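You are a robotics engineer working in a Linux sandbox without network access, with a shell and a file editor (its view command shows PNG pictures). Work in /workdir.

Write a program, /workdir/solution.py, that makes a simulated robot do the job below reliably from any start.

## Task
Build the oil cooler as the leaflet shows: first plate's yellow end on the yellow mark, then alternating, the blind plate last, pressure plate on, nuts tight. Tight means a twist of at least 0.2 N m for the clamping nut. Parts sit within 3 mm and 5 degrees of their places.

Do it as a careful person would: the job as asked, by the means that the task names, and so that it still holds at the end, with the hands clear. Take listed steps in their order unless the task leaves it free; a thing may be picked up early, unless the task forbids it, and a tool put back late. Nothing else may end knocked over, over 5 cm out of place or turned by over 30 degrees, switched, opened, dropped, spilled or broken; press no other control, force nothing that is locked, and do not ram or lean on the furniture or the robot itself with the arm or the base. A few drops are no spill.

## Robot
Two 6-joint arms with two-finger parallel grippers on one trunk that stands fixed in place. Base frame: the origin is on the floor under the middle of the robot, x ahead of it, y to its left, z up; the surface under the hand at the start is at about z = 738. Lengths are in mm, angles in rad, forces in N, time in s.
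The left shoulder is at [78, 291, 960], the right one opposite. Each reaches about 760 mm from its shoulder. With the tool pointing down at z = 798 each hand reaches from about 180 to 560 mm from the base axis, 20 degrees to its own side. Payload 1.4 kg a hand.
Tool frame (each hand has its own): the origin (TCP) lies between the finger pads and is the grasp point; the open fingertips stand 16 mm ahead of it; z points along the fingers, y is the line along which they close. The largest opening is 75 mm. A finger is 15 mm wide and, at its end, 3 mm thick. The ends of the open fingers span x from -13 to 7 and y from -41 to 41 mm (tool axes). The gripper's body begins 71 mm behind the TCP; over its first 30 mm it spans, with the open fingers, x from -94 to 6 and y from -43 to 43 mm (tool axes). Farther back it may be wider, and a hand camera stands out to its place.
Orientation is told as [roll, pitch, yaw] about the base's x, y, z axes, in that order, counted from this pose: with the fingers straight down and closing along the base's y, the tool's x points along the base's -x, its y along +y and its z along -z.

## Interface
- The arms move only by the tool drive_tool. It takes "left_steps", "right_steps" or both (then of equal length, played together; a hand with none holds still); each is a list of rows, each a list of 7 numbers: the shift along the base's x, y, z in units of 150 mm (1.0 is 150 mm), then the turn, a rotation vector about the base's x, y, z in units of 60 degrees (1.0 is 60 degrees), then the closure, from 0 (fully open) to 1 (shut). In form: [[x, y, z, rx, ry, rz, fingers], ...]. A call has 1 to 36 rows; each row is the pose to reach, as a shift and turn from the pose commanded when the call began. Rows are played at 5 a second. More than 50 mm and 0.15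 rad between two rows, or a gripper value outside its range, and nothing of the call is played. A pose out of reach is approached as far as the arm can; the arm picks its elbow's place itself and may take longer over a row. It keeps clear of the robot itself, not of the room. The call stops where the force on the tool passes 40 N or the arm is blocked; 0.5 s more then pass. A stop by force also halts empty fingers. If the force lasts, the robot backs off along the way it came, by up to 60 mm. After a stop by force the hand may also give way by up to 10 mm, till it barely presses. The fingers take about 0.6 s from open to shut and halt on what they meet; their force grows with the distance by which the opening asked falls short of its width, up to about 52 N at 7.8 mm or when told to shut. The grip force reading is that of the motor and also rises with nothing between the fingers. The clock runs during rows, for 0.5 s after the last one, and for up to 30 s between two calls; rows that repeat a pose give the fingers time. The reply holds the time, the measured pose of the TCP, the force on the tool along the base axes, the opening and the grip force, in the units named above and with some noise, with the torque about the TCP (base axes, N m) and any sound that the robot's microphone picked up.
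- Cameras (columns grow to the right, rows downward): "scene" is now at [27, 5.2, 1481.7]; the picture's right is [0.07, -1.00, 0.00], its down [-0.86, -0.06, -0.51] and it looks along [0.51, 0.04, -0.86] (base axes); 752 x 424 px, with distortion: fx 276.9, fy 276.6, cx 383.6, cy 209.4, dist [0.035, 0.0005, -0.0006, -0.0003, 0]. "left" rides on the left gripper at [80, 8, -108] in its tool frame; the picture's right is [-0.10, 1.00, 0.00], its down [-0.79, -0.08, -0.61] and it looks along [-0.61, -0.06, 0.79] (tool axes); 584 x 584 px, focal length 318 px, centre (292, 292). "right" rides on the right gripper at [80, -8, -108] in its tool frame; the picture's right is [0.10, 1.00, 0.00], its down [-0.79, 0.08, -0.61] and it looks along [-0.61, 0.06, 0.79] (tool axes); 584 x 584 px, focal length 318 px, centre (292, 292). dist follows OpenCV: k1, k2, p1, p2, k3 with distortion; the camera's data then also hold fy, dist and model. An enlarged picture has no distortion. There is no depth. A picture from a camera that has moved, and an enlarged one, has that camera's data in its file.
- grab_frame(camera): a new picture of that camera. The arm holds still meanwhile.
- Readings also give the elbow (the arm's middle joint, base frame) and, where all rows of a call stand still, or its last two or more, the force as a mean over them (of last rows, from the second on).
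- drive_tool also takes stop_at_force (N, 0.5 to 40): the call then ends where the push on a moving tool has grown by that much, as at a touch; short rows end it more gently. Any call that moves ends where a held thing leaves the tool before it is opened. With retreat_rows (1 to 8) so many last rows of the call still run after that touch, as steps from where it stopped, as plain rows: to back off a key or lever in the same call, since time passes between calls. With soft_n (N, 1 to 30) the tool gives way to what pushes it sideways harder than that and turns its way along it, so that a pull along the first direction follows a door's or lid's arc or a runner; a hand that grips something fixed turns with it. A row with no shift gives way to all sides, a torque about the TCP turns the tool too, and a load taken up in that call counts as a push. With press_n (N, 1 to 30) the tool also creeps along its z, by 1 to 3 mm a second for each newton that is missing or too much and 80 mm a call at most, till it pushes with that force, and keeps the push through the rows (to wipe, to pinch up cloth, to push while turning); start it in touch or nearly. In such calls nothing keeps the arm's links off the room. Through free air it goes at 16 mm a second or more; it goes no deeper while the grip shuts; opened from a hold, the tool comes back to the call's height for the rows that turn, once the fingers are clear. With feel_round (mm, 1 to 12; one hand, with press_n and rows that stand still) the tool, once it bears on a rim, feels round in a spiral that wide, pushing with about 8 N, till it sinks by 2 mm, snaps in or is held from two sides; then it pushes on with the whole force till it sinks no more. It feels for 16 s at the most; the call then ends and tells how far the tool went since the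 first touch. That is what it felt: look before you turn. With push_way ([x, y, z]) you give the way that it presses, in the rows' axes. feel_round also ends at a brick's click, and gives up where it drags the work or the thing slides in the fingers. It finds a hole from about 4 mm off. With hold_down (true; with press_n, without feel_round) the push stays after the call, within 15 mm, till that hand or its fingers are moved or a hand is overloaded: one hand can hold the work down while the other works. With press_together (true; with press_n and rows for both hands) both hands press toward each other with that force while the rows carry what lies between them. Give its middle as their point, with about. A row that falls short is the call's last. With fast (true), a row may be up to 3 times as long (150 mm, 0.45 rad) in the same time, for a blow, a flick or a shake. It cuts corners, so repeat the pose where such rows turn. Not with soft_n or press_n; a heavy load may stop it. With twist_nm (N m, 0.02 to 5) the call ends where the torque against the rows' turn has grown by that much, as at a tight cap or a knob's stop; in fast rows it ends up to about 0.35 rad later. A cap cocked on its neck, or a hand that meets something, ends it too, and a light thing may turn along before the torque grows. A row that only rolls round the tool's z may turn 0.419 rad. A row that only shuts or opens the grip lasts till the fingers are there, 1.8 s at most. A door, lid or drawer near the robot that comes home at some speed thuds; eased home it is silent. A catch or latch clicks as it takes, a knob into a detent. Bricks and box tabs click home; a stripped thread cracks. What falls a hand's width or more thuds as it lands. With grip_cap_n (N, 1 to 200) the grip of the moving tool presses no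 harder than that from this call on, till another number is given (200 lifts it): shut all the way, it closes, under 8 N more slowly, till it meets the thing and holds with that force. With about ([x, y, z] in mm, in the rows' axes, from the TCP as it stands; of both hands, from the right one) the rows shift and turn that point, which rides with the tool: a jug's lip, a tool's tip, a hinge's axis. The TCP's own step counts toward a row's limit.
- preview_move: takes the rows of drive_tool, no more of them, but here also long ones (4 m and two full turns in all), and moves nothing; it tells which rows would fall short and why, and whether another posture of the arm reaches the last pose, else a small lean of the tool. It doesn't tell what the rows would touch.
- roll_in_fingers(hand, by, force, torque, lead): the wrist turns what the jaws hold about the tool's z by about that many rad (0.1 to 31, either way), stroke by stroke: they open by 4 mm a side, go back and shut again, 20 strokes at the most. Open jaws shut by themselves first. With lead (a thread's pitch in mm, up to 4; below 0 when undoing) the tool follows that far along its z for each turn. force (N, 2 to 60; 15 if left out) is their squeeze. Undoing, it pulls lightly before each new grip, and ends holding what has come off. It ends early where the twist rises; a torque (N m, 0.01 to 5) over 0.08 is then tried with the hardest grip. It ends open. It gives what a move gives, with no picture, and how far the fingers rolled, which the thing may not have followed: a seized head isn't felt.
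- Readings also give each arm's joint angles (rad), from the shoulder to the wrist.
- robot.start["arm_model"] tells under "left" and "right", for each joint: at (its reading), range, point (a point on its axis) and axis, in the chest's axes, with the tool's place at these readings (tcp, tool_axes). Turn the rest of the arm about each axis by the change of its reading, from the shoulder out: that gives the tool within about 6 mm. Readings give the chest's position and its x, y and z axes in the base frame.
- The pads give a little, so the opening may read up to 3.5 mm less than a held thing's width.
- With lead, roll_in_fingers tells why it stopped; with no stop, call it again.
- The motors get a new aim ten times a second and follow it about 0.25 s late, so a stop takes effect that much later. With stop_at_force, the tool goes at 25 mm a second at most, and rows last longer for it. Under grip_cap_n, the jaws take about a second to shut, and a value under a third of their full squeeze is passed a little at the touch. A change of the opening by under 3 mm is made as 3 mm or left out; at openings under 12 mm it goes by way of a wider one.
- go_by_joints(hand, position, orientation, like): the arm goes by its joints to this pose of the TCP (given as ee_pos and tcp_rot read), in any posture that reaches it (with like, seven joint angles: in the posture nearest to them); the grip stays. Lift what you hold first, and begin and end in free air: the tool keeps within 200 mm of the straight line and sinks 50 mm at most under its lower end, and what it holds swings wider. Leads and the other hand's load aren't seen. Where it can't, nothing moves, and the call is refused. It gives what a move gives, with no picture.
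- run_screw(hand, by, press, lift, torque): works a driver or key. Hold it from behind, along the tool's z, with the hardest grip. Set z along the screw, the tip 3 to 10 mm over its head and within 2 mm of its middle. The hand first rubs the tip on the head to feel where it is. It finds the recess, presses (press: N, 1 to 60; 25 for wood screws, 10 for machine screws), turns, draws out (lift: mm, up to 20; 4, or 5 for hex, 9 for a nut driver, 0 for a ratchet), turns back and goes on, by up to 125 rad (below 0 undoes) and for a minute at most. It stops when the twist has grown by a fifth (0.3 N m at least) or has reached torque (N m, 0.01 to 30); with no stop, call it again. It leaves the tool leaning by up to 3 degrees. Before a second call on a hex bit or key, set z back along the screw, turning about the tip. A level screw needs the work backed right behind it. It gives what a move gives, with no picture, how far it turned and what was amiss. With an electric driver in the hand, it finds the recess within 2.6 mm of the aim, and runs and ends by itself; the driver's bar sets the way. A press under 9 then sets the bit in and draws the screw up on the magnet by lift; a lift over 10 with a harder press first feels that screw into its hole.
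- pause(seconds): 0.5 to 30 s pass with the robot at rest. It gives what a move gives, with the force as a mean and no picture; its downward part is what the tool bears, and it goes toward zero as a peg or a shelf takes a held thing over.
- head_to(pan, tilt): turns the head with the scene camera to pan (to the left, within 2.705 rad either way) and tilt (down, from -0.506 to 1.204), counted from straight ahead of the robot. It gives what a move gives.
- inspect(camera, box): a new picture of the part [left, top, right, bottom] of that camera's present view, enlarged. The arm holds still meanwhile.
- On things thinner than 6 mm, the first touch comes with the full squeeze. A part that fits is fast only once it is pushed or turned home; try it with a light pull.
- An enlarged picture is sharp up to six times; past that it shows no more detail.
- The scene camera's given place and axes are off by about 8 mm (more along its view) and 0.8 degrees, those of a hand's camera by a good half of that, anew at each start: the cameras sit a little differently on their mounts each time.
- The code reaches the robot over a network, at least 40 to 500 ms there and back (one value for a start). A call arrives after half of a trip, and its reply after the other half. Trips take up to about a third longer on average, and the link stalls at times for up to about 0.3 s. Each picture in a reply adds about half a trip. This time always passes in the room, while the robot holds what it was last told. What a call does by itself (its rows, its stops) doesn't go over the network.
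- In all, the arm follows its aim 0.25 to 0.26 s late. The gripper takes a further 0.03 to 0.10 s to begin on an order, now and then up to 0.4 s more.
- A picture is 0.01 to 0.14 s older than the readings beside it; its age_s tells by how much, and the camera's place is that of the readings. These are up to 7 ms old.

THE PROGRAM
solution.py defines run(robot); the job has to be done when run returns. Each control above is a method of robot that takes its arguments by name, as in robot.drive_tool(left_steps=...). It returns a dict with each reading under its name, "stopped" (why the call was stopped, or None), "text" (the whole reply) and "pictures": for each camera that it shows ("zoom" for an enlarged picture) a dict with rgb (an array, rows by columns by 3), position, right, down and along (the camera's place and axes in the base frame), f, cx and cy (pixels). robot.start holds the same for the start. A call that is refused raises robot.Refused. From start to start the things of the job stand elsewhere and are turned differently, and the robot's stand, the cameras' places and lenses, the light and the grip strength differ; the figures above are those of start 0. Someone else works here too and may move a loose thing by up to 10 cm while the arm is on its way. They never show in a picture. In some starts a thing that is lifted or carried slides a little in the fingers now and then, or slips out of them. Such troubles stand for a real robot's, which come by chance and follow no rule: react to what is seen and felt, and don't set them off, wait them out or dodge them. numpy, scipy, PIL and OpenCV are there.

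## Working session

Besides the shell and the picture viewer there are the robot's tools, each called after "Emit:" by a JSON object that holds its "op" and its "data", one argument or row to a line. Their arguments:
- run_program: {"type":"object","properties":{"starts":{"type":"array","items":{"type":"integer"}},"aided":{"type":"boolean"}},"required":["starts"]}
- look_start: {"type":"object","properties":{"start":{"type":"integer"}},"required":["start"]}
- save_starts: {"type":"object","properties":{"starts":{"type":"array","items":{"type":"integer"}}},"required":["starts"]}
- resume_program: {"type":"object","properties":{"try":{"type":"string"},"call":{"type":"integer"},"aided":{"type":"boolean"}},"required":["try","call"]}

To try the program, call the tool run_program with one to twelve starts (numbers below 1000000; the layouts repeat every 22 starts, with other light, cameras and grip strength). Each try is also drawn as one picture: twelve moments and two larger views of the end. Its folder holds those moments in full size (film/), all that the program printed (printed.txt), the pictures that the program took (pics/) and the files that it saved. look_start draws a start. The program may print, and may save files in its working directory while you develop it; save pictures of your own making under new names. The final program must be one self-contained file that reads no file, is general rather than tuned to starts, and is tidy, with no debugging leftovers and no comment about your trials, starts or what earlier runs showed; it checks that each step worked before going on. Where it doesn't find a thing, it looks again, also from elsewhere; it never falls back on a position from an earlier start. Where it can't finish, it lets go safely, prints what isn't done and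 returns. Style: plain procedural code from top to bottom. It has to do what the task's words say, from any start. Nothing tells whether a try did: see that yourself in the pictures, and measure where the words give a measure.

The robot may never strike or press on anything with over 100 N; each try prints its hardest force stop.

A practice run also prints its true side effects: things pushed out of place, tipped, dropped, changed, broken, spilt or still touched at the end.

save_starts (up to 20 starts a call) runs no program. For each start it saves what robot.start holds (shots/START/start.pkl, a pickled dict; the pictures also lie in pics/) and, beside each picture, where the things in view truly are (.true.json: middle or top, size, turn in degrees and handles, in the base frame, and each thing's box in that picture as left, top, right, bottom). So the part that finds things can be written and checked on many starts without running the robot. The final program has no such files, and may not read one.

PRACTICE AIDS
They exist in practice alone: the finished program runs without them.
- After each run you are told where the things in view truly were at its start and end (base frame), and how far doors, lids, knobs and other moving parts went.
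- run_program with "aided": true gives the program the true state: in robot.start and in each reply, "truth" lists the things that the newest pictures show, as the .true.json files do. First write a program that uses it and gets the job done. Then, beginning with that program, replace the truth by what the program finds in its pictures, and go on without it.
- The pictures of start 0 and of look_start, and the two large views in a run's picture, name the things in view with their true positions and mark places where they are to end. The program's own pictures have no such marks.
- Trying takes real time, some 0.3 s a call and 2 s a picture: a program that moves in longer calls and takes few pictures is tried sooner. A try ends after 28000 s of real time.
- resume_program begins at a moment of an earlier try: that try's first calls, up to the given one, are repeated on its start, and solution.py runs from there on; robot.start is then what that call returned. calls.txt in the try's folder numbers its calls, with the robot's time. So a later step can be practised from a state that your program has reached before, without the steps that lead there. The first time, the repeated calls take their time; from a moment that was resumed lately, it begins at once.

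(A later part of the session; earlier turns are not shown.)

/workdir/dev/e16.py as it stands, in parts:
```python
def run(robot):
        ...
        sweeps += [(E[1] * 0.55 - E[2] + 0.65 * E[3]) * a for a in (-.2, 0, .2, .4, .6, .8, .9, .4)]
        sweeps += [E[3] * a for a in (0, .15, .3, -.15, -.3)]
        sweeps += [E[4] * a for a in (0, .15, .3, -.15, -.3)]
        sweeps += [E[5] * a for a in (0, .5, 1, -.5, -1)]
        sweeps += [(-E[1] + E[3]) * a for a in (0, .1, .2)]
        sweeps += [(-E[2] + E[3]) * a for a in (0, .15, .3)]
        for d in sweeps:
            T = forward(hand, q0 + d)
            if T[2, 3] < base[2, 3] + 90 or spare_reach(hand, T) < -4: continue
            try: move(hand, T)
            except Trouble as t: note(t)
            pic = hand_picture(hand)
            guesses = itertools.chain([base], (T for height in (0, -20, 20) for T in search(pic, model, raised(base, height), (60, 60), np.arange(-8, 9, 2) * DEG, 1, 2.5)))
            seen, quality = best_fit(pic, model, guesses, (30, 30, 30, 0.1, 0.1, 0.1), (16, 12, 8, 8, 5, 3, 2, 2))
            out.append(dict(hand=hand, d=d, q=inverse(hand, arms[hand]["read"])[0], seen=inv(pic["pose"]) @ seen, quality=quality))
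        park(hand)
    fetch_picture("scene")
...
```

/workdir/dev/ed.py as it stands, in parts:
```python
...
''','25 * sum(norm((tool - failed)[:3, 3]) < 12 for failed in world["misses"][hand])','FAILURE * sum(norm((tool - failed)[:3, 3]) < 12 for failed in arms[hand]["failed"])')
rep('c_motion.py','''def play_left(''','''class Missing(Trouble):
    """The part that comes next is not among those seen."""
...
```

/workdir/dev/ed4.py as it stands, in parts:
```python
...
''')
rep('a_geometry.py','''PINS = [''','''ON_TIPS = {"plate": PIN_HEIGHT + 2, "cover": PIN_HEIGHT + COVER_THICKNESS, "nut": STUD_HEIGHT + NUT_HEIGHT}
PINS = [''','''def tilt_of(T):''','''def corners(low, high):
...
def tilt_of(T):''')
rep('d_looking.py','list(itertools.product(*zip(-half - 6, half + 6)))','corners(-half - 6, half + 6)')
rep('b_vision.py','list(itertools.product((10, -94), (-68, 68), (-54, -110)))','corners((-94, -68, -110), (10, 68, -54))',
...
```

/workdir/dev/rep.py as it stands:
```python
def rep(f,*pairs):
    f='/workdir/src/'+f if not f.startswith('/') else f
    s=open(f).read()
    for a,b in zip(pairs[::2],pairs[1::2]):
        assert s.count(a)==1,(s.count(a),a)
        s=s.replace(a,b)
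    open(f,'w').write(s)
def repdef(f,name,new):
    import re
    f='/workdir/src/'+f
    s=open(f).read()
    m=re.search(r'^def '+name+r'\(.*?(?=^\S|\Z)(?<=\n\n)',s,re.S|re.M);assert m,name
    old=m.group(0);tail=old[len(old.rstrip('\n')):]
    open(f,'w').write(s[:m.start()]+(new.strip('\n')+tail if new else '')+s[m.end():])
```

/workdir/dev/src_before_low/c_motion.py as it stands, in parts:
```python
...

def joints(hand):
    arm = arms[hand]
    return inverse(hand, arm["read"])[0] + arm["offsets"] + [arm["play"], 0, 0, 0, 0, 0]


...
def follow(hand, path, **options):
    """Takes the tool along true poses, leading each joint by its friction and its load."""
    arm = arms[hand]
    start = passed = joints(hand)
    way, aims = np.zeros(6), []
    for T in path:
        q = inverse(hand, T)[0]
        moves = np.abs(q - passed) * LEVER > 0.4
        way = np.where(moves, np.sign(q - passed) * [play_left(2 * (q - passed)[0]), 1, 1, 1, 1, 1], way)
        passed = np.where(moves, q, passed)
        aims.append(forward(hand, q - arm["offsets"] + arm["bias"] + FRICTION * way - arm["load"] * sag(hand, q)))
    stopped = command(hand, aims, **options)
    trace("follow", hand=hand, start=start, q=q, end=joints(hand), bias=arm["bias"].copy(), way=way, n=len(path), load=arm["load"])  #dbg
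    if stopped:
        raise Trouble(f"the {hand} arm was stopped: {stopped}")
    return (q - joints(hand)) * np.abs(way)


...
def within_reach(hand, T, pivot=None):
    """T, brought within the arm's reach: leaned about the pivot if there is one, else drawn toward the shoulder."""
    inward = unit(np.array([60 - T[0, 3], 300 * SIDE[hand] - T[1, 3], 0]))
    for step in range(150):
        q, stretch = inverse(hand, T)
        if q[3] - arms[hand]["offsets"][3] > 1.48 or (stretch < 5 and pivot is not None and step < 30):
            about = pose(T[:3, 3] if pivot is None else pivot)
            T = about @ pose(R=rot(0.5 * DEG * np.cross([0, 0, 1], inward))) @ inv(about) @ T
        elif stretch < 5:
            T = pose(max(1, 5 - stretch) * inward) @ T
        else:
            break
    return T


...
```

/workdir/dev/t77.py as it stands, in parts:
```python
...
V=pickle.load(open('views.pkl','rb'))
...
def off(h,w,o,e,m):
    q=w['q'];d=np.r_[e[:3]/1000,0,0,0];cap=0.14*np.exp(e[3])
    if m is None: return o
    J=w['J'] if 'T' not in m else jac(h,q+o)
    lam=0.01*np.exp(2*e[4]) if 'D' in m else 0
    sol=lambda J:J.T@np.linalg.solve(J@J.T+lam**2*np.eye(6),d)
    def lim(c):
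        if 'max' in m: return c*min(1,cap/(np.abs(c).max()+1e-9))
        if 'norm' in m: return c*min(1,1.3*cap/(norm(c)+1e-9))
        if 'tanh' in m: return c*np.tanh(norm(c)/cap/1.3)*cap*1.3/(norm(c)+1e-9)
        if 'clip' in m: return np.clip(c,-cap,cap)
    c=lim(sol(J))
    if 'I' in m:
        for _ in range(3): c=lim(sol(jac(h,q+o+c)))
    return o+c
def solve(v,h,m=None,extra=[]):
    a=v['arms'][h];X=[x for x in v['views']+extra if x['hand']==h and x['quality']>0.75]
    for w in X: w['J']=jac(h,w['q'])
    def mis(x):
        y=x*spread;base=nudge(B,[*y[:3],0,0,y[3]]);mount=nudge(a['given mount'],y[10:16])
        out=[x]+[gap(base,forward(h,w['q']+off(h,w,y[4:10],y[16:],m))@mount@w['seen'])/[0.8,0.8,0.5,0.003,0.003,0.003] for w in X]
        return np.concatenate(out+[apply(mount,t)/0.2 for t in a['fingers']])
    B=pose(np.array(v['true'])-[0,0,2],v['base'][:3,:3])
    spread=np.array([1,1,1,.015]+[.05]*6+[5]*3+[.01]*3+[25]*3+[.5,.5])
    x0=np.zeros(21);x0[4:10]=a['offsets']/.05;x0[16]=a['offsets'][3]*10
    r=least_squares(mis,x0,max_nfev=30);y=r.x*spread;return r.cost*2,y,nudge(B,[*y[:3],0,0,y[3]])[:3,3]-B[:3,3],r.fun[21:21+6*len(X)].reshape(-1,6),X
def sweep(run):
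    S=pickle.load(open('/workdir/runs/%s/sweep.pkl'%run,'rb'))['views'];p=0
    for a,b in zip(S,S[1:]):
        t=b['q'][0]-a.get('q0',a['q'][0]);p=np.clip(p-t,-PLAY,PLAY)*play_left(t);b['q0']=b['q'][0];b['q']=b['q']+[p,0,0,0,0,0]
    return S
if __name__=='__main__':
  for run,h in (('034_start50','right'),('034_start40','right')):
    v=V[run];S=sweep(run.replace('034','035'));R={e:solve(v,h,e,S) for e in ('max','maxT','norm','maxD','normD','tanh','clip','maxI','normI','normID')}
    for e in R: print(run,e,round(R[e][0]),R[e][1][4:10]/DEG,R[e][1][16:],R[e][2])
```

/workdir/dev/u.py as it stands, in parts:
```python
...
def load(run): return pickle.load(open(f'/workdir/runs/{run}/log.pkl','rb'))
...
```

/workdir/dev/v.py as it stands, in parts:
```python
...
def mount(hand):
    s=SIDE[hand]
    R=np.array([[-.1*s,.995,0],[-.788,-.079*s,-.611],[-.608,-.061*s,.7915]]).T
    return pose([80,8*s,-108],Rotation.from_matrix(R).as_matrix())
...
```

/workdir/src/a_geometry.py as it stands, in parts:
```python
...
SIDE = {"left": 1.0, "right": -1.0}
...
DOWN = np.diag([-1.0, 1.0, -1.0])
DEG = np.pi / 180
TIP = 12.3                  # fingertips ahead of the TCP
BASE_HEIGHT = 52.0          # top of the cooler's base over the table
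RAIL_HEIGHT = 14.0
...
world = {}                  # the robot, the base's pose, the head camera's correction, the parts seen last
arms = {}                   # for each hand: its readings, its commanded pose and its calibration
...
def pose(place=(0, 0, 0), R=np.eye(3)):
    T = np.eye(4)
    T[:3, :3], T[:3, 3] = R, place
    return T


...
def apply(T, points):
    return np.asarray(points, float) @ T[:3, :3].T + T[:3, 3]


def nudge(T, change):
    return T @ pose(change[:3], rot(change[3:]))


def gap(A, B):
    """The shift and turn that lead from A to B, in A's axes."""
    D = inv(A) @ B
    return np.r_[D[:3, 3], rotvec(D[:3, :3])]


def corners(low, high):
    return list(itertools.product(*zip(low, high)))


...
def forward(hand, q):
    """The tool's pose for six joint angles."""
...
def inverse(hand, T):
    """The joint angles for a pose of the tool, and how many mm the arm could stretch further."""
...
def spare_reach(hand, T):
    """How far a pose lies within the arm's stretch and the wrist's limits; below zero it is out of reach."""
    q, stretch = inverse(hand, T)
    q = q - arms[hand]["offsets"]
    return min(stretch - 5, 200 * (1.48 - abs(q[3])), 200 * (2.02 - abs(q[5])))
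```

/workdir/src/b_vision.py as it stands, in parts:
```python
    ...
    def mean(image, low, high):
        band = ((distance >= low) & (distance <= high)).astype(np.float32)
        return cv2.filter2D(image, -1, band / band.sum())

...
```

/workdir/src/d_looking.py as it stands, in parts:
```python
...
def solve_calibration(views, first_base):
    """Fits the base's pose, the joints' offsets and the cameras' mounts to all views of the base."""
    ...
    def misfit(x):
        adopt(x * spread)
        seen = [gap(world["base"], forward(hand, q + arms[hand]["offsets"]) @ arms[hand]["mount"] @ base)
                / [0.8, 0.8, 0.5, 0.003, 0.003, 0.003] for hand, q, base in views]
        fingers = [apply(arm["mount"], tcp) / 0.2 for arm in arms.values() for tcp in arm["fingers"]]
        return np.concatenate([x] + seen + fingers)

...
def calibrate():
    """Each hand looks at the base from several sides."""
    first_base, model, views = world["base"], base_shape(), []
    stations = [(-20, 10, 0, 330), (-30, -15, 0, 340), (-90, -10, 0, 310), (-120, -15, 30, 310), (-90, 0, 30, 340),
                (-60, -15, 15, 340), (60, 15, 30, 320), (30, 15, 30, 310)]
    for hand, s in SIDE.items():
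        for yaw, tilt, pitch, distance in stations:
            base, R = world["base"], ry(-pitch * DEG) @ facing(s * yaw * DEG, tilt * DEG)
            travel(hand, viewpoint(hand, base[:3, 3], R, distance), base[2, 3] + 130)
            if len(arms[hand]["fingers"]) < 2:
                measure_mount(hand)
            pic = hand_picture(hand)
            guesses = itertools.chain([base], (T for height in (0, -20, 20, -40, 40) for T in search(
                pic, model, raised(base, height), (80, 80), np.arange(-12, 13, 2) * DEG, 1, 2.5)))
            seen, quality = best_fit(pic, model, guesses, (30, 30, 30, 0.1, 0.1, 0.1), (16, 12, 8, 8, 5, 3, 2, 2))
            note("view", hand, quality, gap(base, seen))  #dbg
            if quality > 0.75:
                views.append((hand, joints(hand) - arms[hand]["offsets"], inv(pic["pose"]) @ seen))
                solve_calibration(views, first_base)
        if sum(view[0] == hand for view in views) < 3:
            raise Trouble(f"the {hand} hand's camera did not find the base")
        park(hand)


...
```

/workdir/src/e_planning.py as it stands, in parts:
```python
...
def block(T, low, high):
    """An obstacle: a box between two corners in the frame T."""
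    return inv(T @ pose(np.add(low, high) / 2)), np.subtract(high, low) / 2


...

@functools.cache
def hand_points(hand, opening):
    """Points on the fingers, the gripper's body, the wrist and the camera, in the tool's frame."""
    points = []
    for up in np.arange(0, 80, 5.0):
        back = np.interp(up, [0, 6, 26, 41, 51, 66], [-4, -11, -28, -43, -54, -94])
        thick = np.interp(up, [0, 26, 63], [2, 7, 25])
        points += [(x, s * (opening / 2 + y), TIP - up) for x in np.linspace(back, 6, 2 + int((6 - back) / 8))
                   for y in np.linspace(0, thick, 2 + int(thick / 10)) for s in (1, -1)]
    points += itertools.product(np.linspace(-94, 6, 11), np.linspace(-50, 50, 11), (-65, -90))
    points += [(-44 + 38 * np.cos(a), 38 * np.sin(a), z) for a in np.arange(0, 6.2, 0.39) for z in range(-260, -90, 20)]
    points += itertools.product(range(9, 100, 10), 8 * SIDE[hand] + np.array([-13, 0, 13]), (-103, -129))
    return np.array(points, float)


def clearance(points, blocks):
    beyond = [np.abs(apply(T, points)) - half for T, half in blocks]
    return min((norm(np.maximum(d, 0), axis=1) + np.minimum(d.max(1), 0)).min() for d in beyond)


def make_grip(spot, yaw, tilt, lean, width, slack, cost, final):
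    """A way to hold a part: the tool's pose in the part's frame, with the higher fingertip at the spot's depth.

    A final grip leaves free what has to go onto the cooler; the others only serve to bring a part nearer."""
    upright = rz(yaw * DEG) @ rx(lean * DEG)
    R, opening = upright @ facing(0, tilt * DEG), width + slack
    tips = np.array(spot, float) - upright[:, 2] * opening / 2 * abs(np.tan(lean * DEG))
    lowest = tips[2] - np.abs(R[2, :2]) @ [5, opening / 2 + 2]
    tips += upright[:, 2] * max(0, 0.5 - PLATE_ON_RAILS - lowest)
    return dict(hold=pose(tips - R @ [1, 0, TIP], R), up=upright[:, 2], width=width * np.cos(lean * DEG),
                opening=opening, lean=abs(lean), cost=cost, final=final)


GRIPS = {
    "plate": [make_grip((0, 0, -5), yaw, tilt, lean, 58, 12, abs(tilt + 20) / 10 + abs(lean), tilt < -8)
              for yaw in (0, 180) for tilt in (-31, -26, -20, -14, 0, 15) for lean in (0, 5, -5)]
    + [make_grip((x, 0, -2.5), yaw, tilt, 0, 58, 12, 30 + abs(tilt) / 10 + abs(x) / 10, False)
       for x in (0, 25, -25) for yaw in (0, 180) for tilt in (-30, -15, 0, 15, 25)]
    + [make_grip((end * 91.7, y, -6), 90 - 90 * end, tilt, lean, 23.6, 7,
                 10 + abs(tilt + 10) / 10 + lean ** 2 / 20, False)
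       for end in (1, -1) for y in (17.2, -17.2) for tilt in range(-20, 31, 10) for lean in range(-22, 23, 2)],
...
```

```bash
cd /workdir/dev && cat > t78.py <<'E'
from t77 import *
for run,h in (('034_start40','right'),):
    v=V[run];S=sweep(run.replace('034','035'));r=solve(v,h,'maxT',S)
    print(r[0],r[1][10:13],r[1][13:16]/DEG,(r[3]**2).sum(0))
    for w,x in zip(r[4],r[3]): print(w['q'],x.round(1),(off(h,w,0*r[1][4:10],r[1][16:],'max')/DEG)[2].round(1))
E
time python t78.py
```

```text
706.1855346324311 [-4.45 -1.59 -4.48] [-0.31  0.09 -0.8 ] [ 81.38 105.79 150.96  88.88  59.82 176.74]
[0.63 0.92 0.55 1.33 1.5  0.28] [ 0.9  0.4 -0.3 -3.5 -1.4  6. ] -17.4
[0.72 0.84 0.63 1.18 1.57 0.15] [ 1.2 -0.2  1.1 -3.9 -1.3  4.8] -17.4
[ 0.64  0.93  0.57  1.14  1.39 -0.98] [-1.  -1.7  2.5 -2.1 -3.5  4.6] -17.4
[ 0.75  0.68  1.07  0.81  1.6  -1.48] [ 2.   0.6  2.6  1.3 -0.5  1.9] -17.4
[ 0.93  0.75  0.89  1.02  1.93 -0.77] [-1.3  5.3 -1.5  1.8 -0.   0.8] -17.4
[ 0.75  0.53  1.24  0.78  1.6  -0.41] [-0.8 -0.7  2.4  0.5 -0.3 -1.6] -14.4
[0.74 0.6  1.17 0.78 1.59 1.66] [ 0.1  1.6  0.8  1.3  1.7 -0.1] -15.6
[0.75 0.85 0.71 1.07 1.61 1.15] [ 0.6 -0.3 -0.2 -1.7 -0.4  4.4] -17.4
[ 0.74  0.52  1.25  0.78  1.59 -0.42] [ 0.8  1.7 -1.6  1.   0.2 -0.1] -14.3
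[ 0.81  0.53  1.24  0.77  1.6  -0.41] [ 1.4  1.3  0.9  0.7 -0.4 -0.2] -14.1
[ 0.88  0.53  1.25  0.78  1.59 -0.42] [ 2.   0.5  3.5  0.8 -0.9  0.2] -13.8
[ 0.95  0.52  1.25  0.77  1.59 -0.42] [ 2.  -0.   4.1  0.9 -1.7 -0.2] -13.5
[ 1.02  0.53  1.24  0.78  1.6  -0.41] [ 2.1 -0.5  1.6  1.1 -2.1 -0.3] -13.2
[ 0.88  0.52  1.25  0.77  1.59 -0.42] [-1.5 -0.7 -1.5  2.  -0.5 -1.5] -13.8
[ 0.75  0.51  1.25  0.77  1.59 -0.41] [-0.7  0.5 -1.9  1.3 -0.1 -1.4] -14.2
[ 0.67  0.52  1.26  0.77  1.59 -0.42] [-1.4  0.5 -1.7  0.9  1.  -1.4] -14.2
[ 0.6   0.52  1.25  0.78  1.59 -0.42] [-0.4 -0.2 -1.2  0.5  1.2 -0.6] -14.4
[ 0.54  0.52  1.25  0.78  1.6  -0.42] [-0.3 -1.7 -0.8  0.2  1.6 -0.4] -14.5
[ 0.46  0.52  1.25  0.77  1.59 -0.42] [ 0.3 -2.6 -1.8  0.3  1.8 -0. ] -14.5
[ 0.6   0.52  1.26  0.77  1.59 -0.42] [ 1.4  1.6 -0.7  0.   1.5  0.7] -14.4
[ 0.74  0.41  1.45  0.65  1.6  -0.41] [ 0.8  1.4  3.  -0.1  0.4 -0.5] -12.1
[ 0.74  0.52  1.26  0.77  1.59 -0.42] [-0.   2.  -2.9  1.7  0.6 -0.5] -14.1
[ 0.74  0.63  1.05  0.91  1.59 -0.42] [ 1.2 -2.4 -0.5  0.2  0.1  0.1] -17.4
[ 0.74  0.74  0.85  1.03  1.59 -0.42] [ 2.3 -0.6 -0.6 -1.1 -0.7  2.7] -17.4
[ 0.74  0.85  0.66  1.16  1.6  -0.42] [ 0.7 -0.5 -1.1 -2.2 -1.7  4. ] -17.4
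[ 0.74  0.74  0.86  1.03  1.6  -0.41] [ 1.  -2.   3.2 -1.9 -1.5  2. ] -17.4
[ 0.74  0.52  1.25  0.78  1.6  -0.41] [ 0.   0.4  0.8  0.5  0.1 -0.7] -14.3
[ 0.74  0.52  1.26  0.93  1.59 -0.42] [-0.6  0.4 -0.   1.1  0.4 -1.1] -14.2
[ 0.74  0.52  1.25  1.07  1.59 -0.41] [-1.6  0.4 -0.9  1.1  0.9 -0.7] -14.2
[ 0.74  0.51  1.26  0.63  1.6  -0.42] [ 0.5  0.7 -1.2  0.9 -0.2 -0.9] -14.1
[ 0.74  0.52  1.25  0.47  1.59 -0.42] [ 3.3 -0.1  0.1  0.4 -1.9 -0.4] -14.2
[ 0.74  0.52  1.27  0.75  1.59 -0.41] [-0.5  1.  -1.1  0.9  0.2 -0.8] -14.1
[ 0.74  0.52  1.26  0.77  1.74 -0.42] [-1.1  0.4 -0.8  0.1  1.  -1.3] -14.1
[ 0.74  0.52  1.25  0.78  1.89 -0.41] [-1.4  0.3  0.6  0.2  1.8 -1. ] -14.2
[ 0.74  0.52  1.26  0.77  1.45 -0.42] [-0.3  0.2 -1.5  1.  -1.  -1.2] -14.2
[ 0.74  0.52  1.26  0.77  1.29 -0.42] [ 0.   0.4 -0.7  1.7 -1.2 -1.2] -14.3
[ 0.74  0.52  1.24  0.78  1.59 -0.41] [-1.7 -0.5 -1.7  0.8  0.5 -1.9] -14.4
[0.74 0.53 1.24 0.78 1.6  0.09] [ 0.3  0.   1.8  0.3  0.4 -0.9] -14.4
[0.74 0.52 1.25 0.77 1.59 0.59] [-1.4  0.5  0.4  1.3  1.4 -1.5] -14.2
[ 0.74  0.52  1.25  0.77  1.6  -0.92] [-1.5 -0.3  1.5  1.3 -0.  -1. ] -14.3
[ 0.74  0.52  1.25  0.78  1.59 -1.41] [-2.5 -0.1  1.5  2.6  0.1 -1.1] -14.3
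[ 0.74  0.52  1.25  0.77  1.6  -0.42] [-1.5 -1.2  1.8  0.4  0.1 -1.9] -14.3
[ 0.74  0.42  1.24  0.87  1.59 -0.41] [-1.4 -3.   1.   0.5 -0.1 -2.3] -13.9
[ 0.74  0.32  1.23  0.98  1.6  -0.41] [-1.5 -4.6  1.   0.6  0.4 -2.2] -13.4
[ 0.74  0.52  1.27  0.76  1.59 -0.42] [-0.5  0.4 -1.6  0.6  0.3 -0.9] -14.0
[ 0.74  0.51  1.11  0.91  1.59 -0.42] [ 0.1  0.3 -2.5  1.8  0.8 -0.8] -16.0
[ 0.74  0.52  0.96  1.07  1.59 -0.42] [ 1.4 -1.2 -4.   0.7  0.6  0.7] -17.4
real	0m4.453s
user	0m4.536s
sys	0m0.053s
```

```bash
cd /workdir/dev && python - <<'E'
s=open('t77.py').read()
s=s.replace("d=np.r_[e[:3]/1000,0,0,0];cap","d=np.r_[e[:3]/1000+('X' in m)*np.cross(e[5:8],forward(h,q)[:3,3]-[450,0,950])/1000,e[5:8]];cap")
s=s.replace("[.5,.5])","[.5,.5]+[.05]*3)").replace("np.zeros(21)","np.zeros(24)").replace("r.fun[21:21+6","r.fun[24:24+6")
s=s.replace("('max','maxT','norm','maxD','normD','tanh','clip','maxI','normI','normID')","('max','maxT','maxX','maxTX','maxI','maxIX')").replace("R[e][1][16:],R","R[e][1][16:21],R[e][1][21:]/DEG,R")
open('t77.py','w').write(s)
E
time python t77.py
```

```text
034_start50 max 536 [ 1.71  0.49  1.3   3.71 -0.44 -2.12] [ 28.2  -11.7    5.09   0.31  -0.  ] [ 0.1  -1.26 -0.8 ] [-0.35 -0.83  1.93]
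034_start50 maxT 531 [ 1.67  0.7   0.91  3.86 -0.63 -1.93] [ 27.51 -10.52   3.83   0.22  -0.  ] [ 0.17 -1.22 -0.82] [-0.33 -0.8   1.65]
034_start50 maxX 348 [ 2.38  0.78  1.35  3.36 -0.78 -1.34] [ 32.83 -14.46   6.71   0.54   0.  ] [-0.21 -1.39 -2.82] [1.19 0.53 1.13]
034_start50 maxTX 352 [ 2.41  0.92  1.07  3.43 -0.82 -1.28] [ 32.51 -12.99   5.56   0.43  -0.  ] [-0.15 -1.36 -2.78] [1.08 0.4  0.97]
034_start50 maxI 527 [ 1.26  1.16  0.01  4.31 -0.38 -1.94] [ 21.01 -11.12   2.06  -0.08   0.  ] [ 0.29 -1.17 -0.74] [-1.88 -1.87  1.3 ]
034_start50 maxIX 400 [ 1.37  1.61 -0.26  4.3  -0.67 -1.39] [ 21.3  -11.53   2.79  -0.28  -0.  ] [ 0.01 -1.49 -1.72] [-1.91 -1.68 -0.21]
034_start40 max 738 [-0.85  1.   -1.22  9.56  1.93  1.69] [25.33 19.04  0.24  1.23  0.  ] [-0.04 -1.49  0.67] [3.32 2.53 3.2 ]
034_start40 maxT 382 [-0.44  0.87  1.66  6.65  2.45  2.36] [24.04 12.61  7.48  0.3  -0.  ] [ 0.21 -1.19  1.42] [-0.01 -0.31  1.06]
034_start40 maxX 292 [-0.52  0.77  2.26  6.46  2.52  1.9 ] [25.87 11.73  9.67  0.23 -0.  ] [ 0.5  -1.59  1.6 ] [-1.09 -1.34 -0.05]
034_start40 maxTX 306 [-0.67  1.25  1.24  6.95  2.29  2.01] [24.18 12.05  7.02  0.16  0.  ] [ 0.51 -1.35  1.58] [-0.76 -1.09  0.03]
034_start40 maxI 374 [-0.33  0.02  3.52  5.6   2.74  2.2 ] [23.99 11.4   7.43  0.43  0.  ] [ 0.42 -1.03  1.34] [-0.8  -0.97  0.84]
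034_start40 maxIX 299 [-0.55  0.76  2.28  6.31  2.51  1.77] [23.66 10.29  6.42  0.22 -0.  ] [ 0.61 -1.22  1.5 ] [-1.42 -1.66 -0.21]
real	1m40.615s
user	1m39.781s
sys	0m0.082s
```

```bash
cd /workdir/dev && cat > t79.py <<'E'
from t77 import *
def kabsch(h,o,poses):
    A=[];b=[]
    for T in poses:
        q,st=inverse(h,T)
        if st<5: continue
        p=T[:3,3]-[450,0,950];A.append(np.c_[np.eye(3),np.cross(np.eye(3),p).T]);b.append(-(forward(h,q+o)-T)[:3,3])
    return np.linalg.lstsq(np.vstack(A),np.concatenate(b),rcond=None)[0]
if __name__=='__main__':
 for o,ref in (([2.38,.78,1.35,3.36,-.78,-1.34],'32.8 -14.5 6.7 | -.21 -1.39 -2.82'),([-.52,.77,2.26,6.46,2.52,1.9],'25.9 11.7 9.7 | .5 -1.59 1.6')):
  print(ref)
  for xs,ys,zs in (((250,550),(-500,-100),(780,1000)),((300,560),(-400,0),(780,950)),((350,600),(-500,-100),(760,860)),((200,400),(-550,-350),(900,1100))):
    P=[pose(p,DOWN) for p in itertools.product(*[np.linspace(*a,4) for a in (xs,ys,zs)])]
    print('  ',kabsch('right',np.array(o)*DEG,P)*[1,1,1,57,57,57])
E
python t79.py
```

```text
32.8 -14.5 6.7 | -.21 -1.39 -2.82
   [ 32.28 -16.63   7.08  -0.06  -1.25  -2.53]
   [ 31.29 -12.71   8.51   0.37  -1.22  -2.22]
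   [ 33.48 -16.25   5.93  -0.08  -1.1   -2.51]
   [ 30.53 -26.27   2.48  -0.81  -1.2   -2.56]
25.9 11.7 9.7 | .5 -1.59 1.6
   [27.03  9.72  7.81  0.24 -1.6   1.35]
   [25.46 15.93  9.86  0.86 -1.53  1.83]
   [29.42  8.45  6.25  0.27 -1.38  1.29]
   [27.31 -6.96 -0.28 -0.99 -1.58  1.05]
```

```bash
cd /workdir/dev && cat > t80.py <<'E'
from w import *
V=pickle.load(open('views.pkl','rb'))
def comp(h,box):
    A=[];b=[]
    for p in itertools.product(*[np.linspace(*a,3) for a in box]):
        p=np.array(p)*[1,SIDE[h],1];q,st=inverse(h,pose(p,DOWN))
        if st<0: continue
        A.append(np.c_[np.eye(3),np.cross(np.eye(3),p).T]);b.append(np.array([p-forward(h,q+d)[:3,3] for d in np.eye(6)*1e-5]).T*1e5)
    return np.linalg.lstsq(np.vstack(A),np.vstack(b),rcond=None)[0]
def offs(h,q,o,X,cap):
    step=(inverse(h,nudge(pose(),X/1000)@forward(h,q))[0]-q)*1000
    return o+step/max(1,np.abs(step).max()/cap)
C=np.block([[np.eye(3),np.cross(np.eye(3),[450,0,850])],[np.zeros((3,3)),np.eye(3)]])
def solve(v,cap=.2,free=3,box=((250,550),(50,450),(780,1000)),on=1,so=[.02]*3+[.04,.04,.04]):
    M={h:comp(h,box)*on for h in SIDE};X=[x for x in v['views'] if x['quality']>0.75]
    def mis(x):
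        y=x*spread;base=nudge(v['first'],[*y[:3],0,0,y[3]]);out=[x]
        for h,p in zip(SIDE,y[4:].reshape(2,-1)):
            a=v['arms'][h];mount=nudge(a['given mount'],p[6:12]);D=M[h]@p[:6]+(C@p[12:] if free else 0)
            out+=[gap(base,forward(h,w['q']+offs(h,w['q'],p[:6],D,cap))@mount@w['seen'])/[0.8,0.8,0.5,0.003,0.003,0.003] for w in X if w['hand']==h]
            out+=[apply(mount,t)/0.2 for t in a['fingers']]
        return np.concatenate(out)
    spread=np.array([15,15,15,.015]+(so+[5]*3+[.01]*3+([free]*3+[free/600]*3 if free else []))*2)
    r=least_squares(mis,np.zeros(len(spread)),max_nfev=25);y=r.x*spread
    return r.cost*2,nudge(v['first'],[*y[:3],0,0,y[3]])[:3,3]-v['true']+[0,0,2],y
if __name__=='__main__':
  from multiprocessing import Pool
  K=eval(sys.argv[1])
  def job(run): return [solve(V[run],**k) for k in K]
  runs=sorted(V,key=lambda r:int(r.split('start')[1])%22)
  if len(sys.argv)>2: runs=[r for r in runs if r.split('start')[1] in sys.argv[2:]]
  R=Pool(2).map(job,runs)
  for run,r in zip(runs,R): print(run,*['%4d %s'%(x[0],x[1].round()) for x in r],*[(o[:6]/DEG).round(1) for o in r[-1][2][4:].reshape(2,-1)])
  print([(round(np.mean([r[k][0] for r in R])),np.sqrt(np.mean([r[k][1]**2 for r in R],0))) for k in range(len(K))])
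E
time python t80.py "[dict(on=0,free=0),dict(free=0),dict(free=3)]"
```

```text
033_start44   64 [ 1. -6.  4.]   72 [-0.  0.  4.]   58 [-0.  1.  4.] [-0.  -0.   0.3 -1.  -1.8  2.1] [-0.   0.3  0.2  0.1  0.3 -2.6]
033_start23   65 [-1. -2.  5.]   68 [ 0. -0.  3.]   58 [-1.  0.  3.] [ 0.   0.2  0.1 -0.1  0.6  2.1] [ 0.   0.6  0.4 -0.3 -1.  -1.3]
034_start45   66 [ 1. -0.  3.]   63 [0. 1. 3.]   60 [1. 2. 3.] [-0.   0.6  0.1 -0.1  0.5  2.2] [ 0.   0.8  0.3 -0.3 -1.  -1.5]
033_start24   92 [-4.  8.  4.]   89 [-1. -0.  4.]   79 [ 0. -1.  5.] [-0.   0.4  0.7  1.   2.8 -0.1] [ 0.   0.3  0.4 -0.9  0.5  2.9]
034_start46   79 [-5.  7.  4.]   80 [-2. -1.  4.]   68 [-1. -2.  5.] [0.  0.4 0.5 1.1 2.8 0.2] [ 0.   0.3  0.5 -0.8  0.5  2.8]
033_start69  107 [17. -1. -0.]  122 [ 3. -0.  3.]   78 [ 0. -2.  3.] [-0.   0.5 -0.  -3.4  1.6  1.2] [-0.3 -0.1  0.4 -3.7 -1.7 -0.6]
034_start48   66 [-0.  4.  3.]   75 [-1.  0.  4.]   56 [-1. -1.  4.] [ 0.   0.8  0.5 -0.6  0.6 -1.7] [ 0.  -0.2  0.  -0.6  0.9  3. ]
032_start5  105 [-8. -6.  4.]  140 [-1.  0.  4.]   95 [-2.  0.  4.] [-0.   0.3  0.1  0.6 -1.7 -1.9] [-0.   0.7  0.9  1.6  0.1 -3.2]
032_start6  579 [ -4. -16.  12.]  147 [-1.  0.  4.]   72 [-0. -1.  3.] [ 0.   0.1  0.5 -2.2 -1.5 -2.5] [ 2.6  0.6  0.7  3.9 -0.1 -1.1]
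034_start50  823 [ -4. -15.  15.]  152 [ 0. -0.  5.]   67 [ 0. -1.  4.] [ 0.   0.4  0.3 -2.2 -1.6 -2.4] [ 2.4  0.4  0.9  3.8 -0.2 -1.5]
034_start51   71 [-3. -6.  4.]   75 [-0. -1.  3.]   64 [-0. -1.  4.] [ 0.   0.7  0.1 -0.4  0.7  0.1] [ 0.   0.5  0.   2.3 -0.4 -0.5]
034_start52   75 [-4.  2.  4.]   69 [-0. -0.  4.]   66 [-0. -1.  4.] [ 0.   0.8  0.4  1.2 -1.1  2.1] [ 0.   0.3  0.4 -0.1  0.4  1.3]
034_start53  101 [-4. 11.  5.]   97 [-1. -1.  3.]   85 [-1. -1.  4.] [ 0.   0.1  0.8  1.9  0.8 -0.4] [ 0.   0.5  0.1 -1.2  0.   2.5]
034_start54   67 [-2.  4.  4.]   64 [2. 1. 3.]   61 [2. 1. 3.] [-0.   0.   0.5  0.6 -2.1 -2. ] [ 0.   0.3  0.4  1.  -2.1  3.6]
032_start11  313 [-9. -8. 11.]  149 [-2.  1.  4.]   77 [-2.  2.  4.] [-0.   1.3  0.3 -0.5 -0.8  1.6] [-0.9  0.6  1.1  4.8  2.5  0.9]
032_start12  151 [15. -9. -3.]  178 [1. 0. 3.]  136 [ 1. -0.  3.] [-0.   1.2  0.5 -4.7 -1.6  1.9] [-0.   0.9  0.  -2.3  0.9 -4.4]
034_start56  157 [16. -9. -4.]   96 [ 1. -0.  3.]   62 [-1.  3.  2.] [ 0.9  1.  -0.3 -3.7 -1.7  1.7] [ 0.   1.   0.  -2.5  0.9 -4.6]
033_start13  187 [-3. -8.  8.]  122 [1. 0. 3.]   69 [0. 1. 3.] [-0.   0.6 -0.1  0.1 -1.6 -1. ] [ 0.7  1.1  0.6  3.3  0.2 -2.8]
033_start36   61 [ 8. -5.  3.]   63 [ 0. -2.  3.]   58 [ 0. -1.  2.] [-0.   0.2 -0.1 -2.1  1.4 -0.3] [ 0.   0.2  0.1 -0.9  0.1  3. ]
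033_start15  156 [-13.   5.  10.]  182 [-1. -0.  4.]   74 [ 0. -1.  4.] [1.6 0.9 0.7 4.1 0.8 0.2] [ 0.   0.1  0.7  2.2 -2.5  1.2]
033_start38   95 [1. 6. 2.]  109 [ 0. -0.  3.]   77 [-2. -1.  3.] [-0.   0.4  0.8  0.1  2.  -2.4] [-0.   0.2  0.3 -1.  -0.5 -0.9]
033_start39   98 [-6. -1.  2.]   84 [-1. -1.  4.]   77 [-1. -2.  3.] [-0.   0.9  0.7  0.9  0.8  1.5] [-0.   0.5  0.8  0.9 -0.6 -1.1]
034_start61   88 [-5.  1.  2.]   75 [-0.  0.  4.]   71 [-1. -0.  4.] [-0.   0.9  0.6  0.8  0.8  1.9] [ 0.   0.5  0.4  1.3 -0.5 -1.7]
033_start40  590 [ -0. -15.  14.]  209 [-2. -0.  4.]   91 [-3.  0.  4.] [-0.  -0.2  0.4 -2.7  0.4  0.9] [0.  0.3 2.  6.9 2.9 2.6]
034_start40  565 [ -0. -15.  14.]  202 [-2. -0.  5.]   76 [-3. -0.  4.] [ 0.  -0.3  0.4 -2.6  0.4  0.9] [-0.   0.3  2.2  6.8  2.9  2.5]
033_start41  126 [14. -9. -1.]  120 [ 1. -0.  3.]  110 [ 1. -1.  4.] [-0.  -0.   0.1 -4.3  3.5  1.2] [-0.   0.7  0.1 -1.4 -0.5 -1.9]
034_start63  155 [16. -8. -4.]  159 [ 1. -1.  4.]  138 [ 3. -2.  5.] [-0.1  0.5  0.2 -4.6  3.3  0.4] [ 0.   0.8  0.4 -1.6 -0.5 -1.1]
[(189, array([8.16, 8.24, 6.85])), (114, array([1.17, 0.67, 3.71])), (78, array([1.36, 1.32, 3.71]))]
real	1m11.676s
user	2m17.031s
sys	0m0.124s
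```

```bash
cd /workdir/dev && cat > t81.py <<'E'
from t80 import *
from t77 import sweep
from multiprocessing import Pool
def solve1(v,h,cap=.2,free=4,box=((250,550),(50,450),(780,1000)),extra=[],u=(0,.4,.3,0,0,0),mode=0):
    M=comp(h,box);X=[x for x in v['views']+extra if x['quality']>0.75 and x['hand']==h];a=v['arms'][h]
    B=pose(np.array(v['true'])-[0,0,2],v['base'][:3,:3])
    def mis(x):
        y=x*spread;base=nudge(B,[*y[:3],0,0,y[3]]);out=[x];p=y[4:]
        mount=nudge(a['given mount'],p[6:12]);D=M@p[:6]+C@p[12:18];o=p[:6]+np.array(u)*DEG+np.r_[0,p[18:21],0,0]
        def f(q):
            if mode==0: return offs(h,q,o,D,cap)
            if mode==1: return offs(h,q+o,o,D,cap)
            d=o
            for _ in range(3): d=offs(h,q+d,o,D,cap)
            return d
        out+=[gap(base,forward(h,w['q']+f(w['q']))@mount@w['seen'])/[0.8,0.8,0.5,0.003,0.003,0.003] for w in X]
        out+=[apply(mount,t)/0.2 for t in a['fingers']]
        return np.concatenate(out)
    spread=np.array([1,1,1,.015]+[.04]*6+[5]*3+[.01]*3+[free]*3+[free/600]*3+[.003]*3)
    x0=np.zeros(len(spread));x0[7:10]=a['offsets'][3:]/.04
    r=min((least_squares(mis,x0+np.eye(25)[4]*k,max_nfev=25) for k in (-.7,.7)),key=lambda r:r.cost);y=r.x*spread
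    return r.cost*2,y[4:10]/DEG,y[16:22]*[1,1,1,57,57,57],y[22:]/DEG
CASES=[('034_start50','right',1),('034_start40','right',1),('032_start11','right',0),('033_start13','right',0),('033_start69','right',0),('034_start50','left',1),('034_start40','left',1),('034_start56','left',0),('032_start12','left',0),('033_start15','left',0),('034_start63','left',0),('033_start41','left',0),('033_start69','left',0)]
if __name__=='__main__':
  K=eval(sys.argv[1])
  def job(c): return [solve1(V[c[0]],c[1],extra=sweep(c[0].replace('034','035')) if c[2] else [],**k) for k in K]
  R=Pool(2).map(job,CASES,1)
  for c,r in zip(CASES,R): print(c[0][4:],c[1],*['%4d'%x[0] for x in r],*[x.round(1) for x in r[-1][1:]])
  print([round(sum(r[k][0] for r in R)) for k in range(len(K))])
E
time python t81.py "[dict(cap=.15),dict(cap=.25),dict(mode=1),dict(cap=.2)]"
```

```text
start50 right  363  348  349  352 [ 2.3  0.7  0.7  3.6 -0.7 -1.4] [ 2.8 -0.2 -0.4 -0.3 -0.5 -0.2] [-0.1 -0.1  0. ]
start40 right  304  324  324  298 [-0.5 -0.   3.   5.8  2.5  1.9] [ 3.7 -1.9 -0.6 -0.1 -0.2 -0.2] [-0. -0.  0.]
start11 right   38   47   40   41 [-1.1  0.4  1.3  4.2  2.5  1.1] [ 5.2 -3.  -1.1 -0.6 -0.3 -0.2] [-0. -0. -0.]
start13 right   42   45   42   43 [ 0.8  1.1  0.5  3.1  0.1 -2.3] [ 2.7 -1.1  0.7 -0.1 -0.3 -0. ] [-0.1 -0.1  0. ]
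start69 right   36   56   40   40 [-0.2 -0.4  0.5 -4.2 -1.7 -0.7] [-1.9  1.6  0.7  0.2 -0.1 -0.1] [-0.  0. -0.]
start50 left  201  201  200  201 [-0.1  1.2  0.4 -2.4 -1.4 -2.1] [-1.2 -1.   0.2 -0.4 -0.3 -0.4] [-0.1 -0.  -0. ]
start40 left  167  167  166  167 [ 0.   0.7  0.  -2.7  0.4  1.1] [ 0.1 -0.3 -0.2 -0.1 -0.3 -0.3] [-0.1 -0.  -0. ]
start56 left   29  110   30   30 [ 1.3  0.8 -0.5 -4.1 -1.7  1.5] [-2.  -0.8  0.9 -0.2 -0.2  0. ] [-0. -0. -0.]
start12 left   42   98   49   49 [ 1.4  0.7 -0.4 -4.2 -1.8  1.9] [-1.9 -0.4  0.9 -0.2 -0.2  0.2] [-0. -0. -0.]
start15 left   46   52   44   46 [1.6 0.7 0.8 3.7 0.8 0.2] [ 5.   2.5 -0.8  0.  -0.3  0. ] [-0.  -0.1 -0. ]
start63 left   41   98   46   46 [-0.1  0.5 -1.  -3.6  3.5  0.7] [-1.6  1.4 -0.5  0.1 -0.4 -0.1] [-0.1 -0.  -0. ]
start41 left   37   76   75   76 [ 0.  -0.7  0.3 -4.8  3.5  1.1] [-0.   1.2  0.3  0.3  0.1 -0.1] [ 0.  0. -0.]
start69 left   36   36   35   36 [-0.   0.1 -0.1 -3.7  1.6  1.2] [-1.6 -1.2  0.6  0.1 -0.4  0. ] [-0.1 -0.  -0. ]
[1388, 1666, 1448, 1433]
real	1m8.155s
user	2m13.485s
sys	0m0.131s
```

```bash
cd /workdir/dev && time python t81.py "[dict(cap=c,free=1.5,box=b) for c,b in ((.15,((250,550),(50,450),(780,1000))),(.15,((300,560),(100,500),(760,860))),(.15,((400,600),(100,500),(780,1000))),(.15,((300,560),(0,600),(780,1000))),(.12,((300,560),(100,500),(780,1000))),(.175,((300,560),(100,500),(780,1000))),(.15,((300,560),(100,500),(780,1000))))]"
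```

```text
start50 right  379  371  367  380  382  362  369 [ 2.   1.2  0.3  3.8 -0.7 -1.4] [ 0.2  0.5 -1.5 -0.  -0.3 -0. ] [-0.3 -0.1  0. ]
start40 right  319  310  310  321  336  302  309 [-0.5  1.1  1.   7.   2.5  1.9] [ 0.5  0.6  0.1  0.3 -0.2  0. ] [-0.2 -0.2  0. ]
start11 right   53   39   40   47   41   40   38 [-0.9 -0.1  2.2  3.5  2.7  1. ] [ 1.3  0.5  0.2 -0.2  0.1 -0. ] [ 0. -0. -0.]
start13 right   45   43   42   43   43   43   43 [ 0.4  0.9  0.5  2.9  0.2 -2.4] [ 0.4 -0.3  0.4 -0.  -0.1 -0. ] [-0.1 -0.1 -0. ]
start69 right   40   37   37   36   42   36   36 [-0.  -0.3  0.5 -4.  -1.6 -0.7] [ 0.2  0.3  0.1  0.1 -0.   0. ] [-0.1 -0.  -0. ]
start50 left  211  214  210  215  212  212  212 [ 0.1  1.1  0.5 -2.6 -1.5 -2.1] [-0.6 -0.  -0.4 -0.3 -0.2 -0.1] [-0.2 -0.1  0. ]
start40 left  171  170  171  172  172  170  170 [ 0.   0.7  0.2 -2.8  0.4  1.1] [ 0.3  0.4 -0.8 -0.1 -0.2 -0.1] [-0.1 -0.1 -0. ]
start56 left   32   30   30   30   38   28   30 [ 1.3  0.7  0.3 -4.6 -1.8  1.7] [-0.   0.2  0.6 -0.1 -0.   0. ] [-0.1 -0.  -0. ]
start12 left   44   44   44   44   48   45   43 [ 1.5  0.7  0.5 -4.7 -1.9  2.2] [-0.2  0.4  0.8 -0.1  0.   0. ] [-0.1 -0.  -0. ]
start15 left   58   50   47   56   55   48   50 [1.5 0.9 0.4 3.9 0.7 0.3] [ 1.2  0.9 -1.3 -0.1 -0.2  0. ] [-0.1 -0.1 -0.1]
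start63 left   42   42   42   43   47   45   43 [-0.3  0.4  0.1 -4.4  3.6  0.8] [-0.1  1.2 -0.1 -0.  -0.1 -0. ] [-0.1 -0.  -0. ]
start41 left   38   38   39   39   40   44   39 [-0.1  0.5 -0.  -4.3  3.6  1.4] [-0.1  1.2  0.1 -0.  -0.1  0. ] [-0.1 -0.1 -0. ]
start69 left   39   39   39   39   39   38   38 [ 0.   0.3  0.1 -4.   1.7  1.2] [-0.9  0.2 -0.1  0.  -0.1  0. ] [-0.1 -0.   0. ]
[1478, 1433, 1424, 1470, 1501, 1420, 1427]
real	2m1.830s
user	3m55.120s
sys	0m0.123s
```

```bash
cd /workdir/dev && cp -r ../src src_before_align && cat rep.py && python - <<'E'
from rep import *
repdef('a_geometry','spare_reach','''@functools.cache
def alignment(hand):
    """For a rad of offset in each joint, the shift and turn of the whole arm that best make up for it at the work."""
    places = np.array(corners((320, 140 * SIDE[hand], 790), (540, 460 * SIDE[hand], 930)))
    postures = [inverse(hand, pose(place, DOWN))[0] for place in places]
    moves = [np.c_[np.eye(3), np.cross(np.eye(3), place).T] for place in places]
    errors = [np.transpose([place - forward(hand, q + step)[:3, 3] for step in np.eye(6) / 1e5]) * 1e5
              for place, q in zip(places, postures)]
    return np.linalg.lstsq(np.vstack(moves), np.vstack(errors), rcond=None)[0]


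def offsets_at(hand, read):
    """How far the joints truly stand from their readings.

    Their own offsets show little in the TCP's place, as if the arm had been aligned with the work afterward. A
    stretched arm cannot bend enough for that, so there the offsets show more."""
    own = arms[hand]["offsets"]
    step = (inverse(hand, nudge(pose(), alignment(hand) @ own / 1e4) @ forward(hand, read))[0] - read) * 1e4
    return own + DROOP + step / max(1, np.abs(step).max() / 0.16)


def as_read(hand, q):
    """The readings at which the joints truly stand at q."""
    read = q
    for _ in range(3):
        read = np.maximum(q - offsets_at(hand, np.maximum(read, STRAIGHTEST)), STRAIGHTEST)
    return read


def reserves(hand, T):
    """How far a pose lies within the arm's stretch, the wrist's bend and its roll; below zero it is out of reach."""
    q, stretch = inverse(hand, T)
    read = as_read(hand, q)
    wrist = [1.48, 2.02] - np.maximum(np.abs(read), np.abs(q) - 0.04)[[3, 5]]
    return stretch - 64.5 * max(0.22, 0.28 + q[2] - read[2]) ** 2, *200 * wrist


def spare_reach(hand, T):
    return min(reserves(hand, T))
''')
rep('a_geometry','''BASE_HEIGHT = 52.0 ''','''DROOP = np.array([0, 0.0055, 0.0045, 0, 0, 0])      # of the joints behind their motors, under the arm's weight
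STRAIGHTEST = np.array([-4, -4, 0.3, -4, -4, -4])
BASE_HEIGHT = 52.0 ''')
rep('c_motion','''def joints(hand):
    arm = arms[hand]
    return inverse(hand, arm["read"])[0] + arm["offsets"] + [arm["play"], 0, 0, 0, 0, 0]
''','''def readings(hand):
    return inverse(hand, arms[hand]["read"])[0] + [arms[hand]["play"], 0, 0, 0, 0, 0]


def joints(hand):
    return readings(hand) + offsets_at(hand, readings(hand))
''','q - arm["offsets"] + arm["bias"]','as_read(hand, q) + arm["bias"]',
'''        q, stretch = inverse(hand, T)
        if q[3] - arms[hand]["offsets"][3] > 1.48 or (stretch < 5 and pivot is not None and step < 30):''',
'''        stretch, bend, _ = reserves(hand, T)
        if bend < 0 or (stretch < 0 and pivot is not None and step < 30):''',
'''        elif stretch < 5:
            T = pose(max(1, 5 - stretch) * inward) @ T''','''        elif stretch < 0:
            T = pose(max(1, -stretch) * inward) @ T''')
rep('d_looking','forward(hand, q + arms[hand]["offsets"])','forward(hand, q + offsets_at(hand, q))','joints(hand) - arms[hand]["offsets"]','readings(hand)')
E
grep -n offsets ../src/*.py; cat > t82.py <<'E'
from w import *
from multiprocessing import Pool
V=pickle.load(open('views.pkl','rb'))
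_ls=least_squares
def least_squares(f,x):
    global LAST
    LAST=_ls(f,x);return LAST
def job(run):
    v=V[run];arms.update(v['arms']);world.update({'scene':{},'base in scene':np.eye(4)});t=time.time()
    solve_calibration([(x['hand'],x['q'],x['seen']) for x in v['views'] if x['quality']>.75],v['first'])
    return run,round(LAST.cost*2),round(np.abs(LAST.fun[28:]).max(),1),(world['base'][:3,3]-v['true']+[0,0,2]).round(),*[(a['offsets']/DEG).round(1) for a in arms.values()],np.array([min(x['q'][2] for x in v['views'] if x['hand']==h) for h in SIDE]),round(time.time()-t,1)
for r in Pool(2).map(job,sorted(V,key=lambda r:int(r.split('start')[1])%22)): print(*r)
E
python t82.py
```

```text
def rep(f,*pairs):
    f='/workdir/src/'+f if not f.startswith('/') else f
    s=open(f).read()
    for a,b in zip(pairs[::2],pairs[1::2]):
        assert s.count(a)==1,(s.count(a),a)
        s=s.replace(a,b)
    open(f,'w').write(s)
def repdef(f,name,new):
    import re
    f='/workdir/src/'+f
    s=open(f).read()
    m=re.search(r'^def '+name+r'\(.*?(?=^\S|\Z)(?<=\n\n)',s,re.S|re.M);assert m,name
    old=m.group(0);tail=old[len(old.rstrip('\n')):]
    open(f,'w').write(s[:m.start()]+(new.strip('\n')+tail if new else '')+s[m.end():])
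../src/a_geometry.py:146:    q = q - arms[hand]["offsets"]
../src/c_motion.py:43:    return inverse(hand, arm["read"])[0] + arm["offsets"] + [arm["play"], 0, 0, 0, 0, 0]
../src/c_motion.py:93:        aims.append(forward(hand, q - arm["offsets"] + arm["bias"] + FRICTION * way - arm["load"] * sag(hand, q)))
../src/c_motion.py:137:        if q[3] - arms[hand]["offsets"][3] > 1.48 or (stretch < 5 and pivot is not None and step < 30):
../src/d_looking.py:74:    """Fits the base's pose, the joints' offsets and the cameras' mounts to all views of the base."""
../src/d_looking.py:78:            arm["offsets"], arm["mount"] = part[:6], nudge(arm["given mount"], part[6:])
../src/d_looking.py:82:        seen = [gap(world["base"], forward(hand, q + arms[hand]["offsets"]) @ arms[hand]["mount"] @ base)
../src/d_looking.py:90:    note("calibration", np.abs(result.fun[28:]).max(), world["base"][:3, 3], [(a["offsets"] / DEG, gap(a["given mount"], a["mount"])[:3], [apply(a["mount"], t) for t in a["fingers"]]) for a in arms.values()])  #dbg
../src/d_looking.py:112:                views.append((hand, joints(hand) - arms[hand]["offsets"], inv(pic["pose"]) @ seen))
../src/d_looking.py:222:        arms[hand] = dict(offsets=np.zeros(6), bias=np.zeros(6), play=0.0, load=0.0, closure=0.0, fingers=[], grip=None,Traceback (most recent call last):
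  File "<stdin>", line 2, in <module>
  File "/workdir/dev/rep.py", line 11, in repdef
    s=open(f).read()
      ~~~~^^^
FileNotFoundError: [Errno 2] No such file or directory: '/workdir/src/a_geometry'
multiprocessing.pool.RemoteTraceback: 
"""
Traceback (most recent call last):
  File "/workdir/dev/t82.py", line 11, in job
    return run,round(LAST.cost*2),round(np.abs(LAST.fun[28:]).max(),1),(world['base'][:3,3]-v['true']+[0,0,2]).round(),*[(a['offsets']/DEG).round(1) for a in arms.values()],np.array([min(x['q'][2] for x in v['views'] if x['hand']==h) for h in SIDE]),round(time.time()-t,1)
                     ^^^^
NameError: name 'LAST' is not defined
"""

The above exception was the direct cause of the following exception:

Traceback (most recent call last):
  File "/workdir/dev/t82.py", line 12, in <module>
    for r in Pool(2).map(job,sorted(V,key=lambda r:int(r.split('start')[1])%22)): print(*r)
             ~~~~~~~~~~~^^^^^^^^^^^^^^^^^^^^^^^^^^^^^^^^^^^^^^^^^^^^^^^^^^^^^^^^
NameError: name 'LAST' is not defined
```

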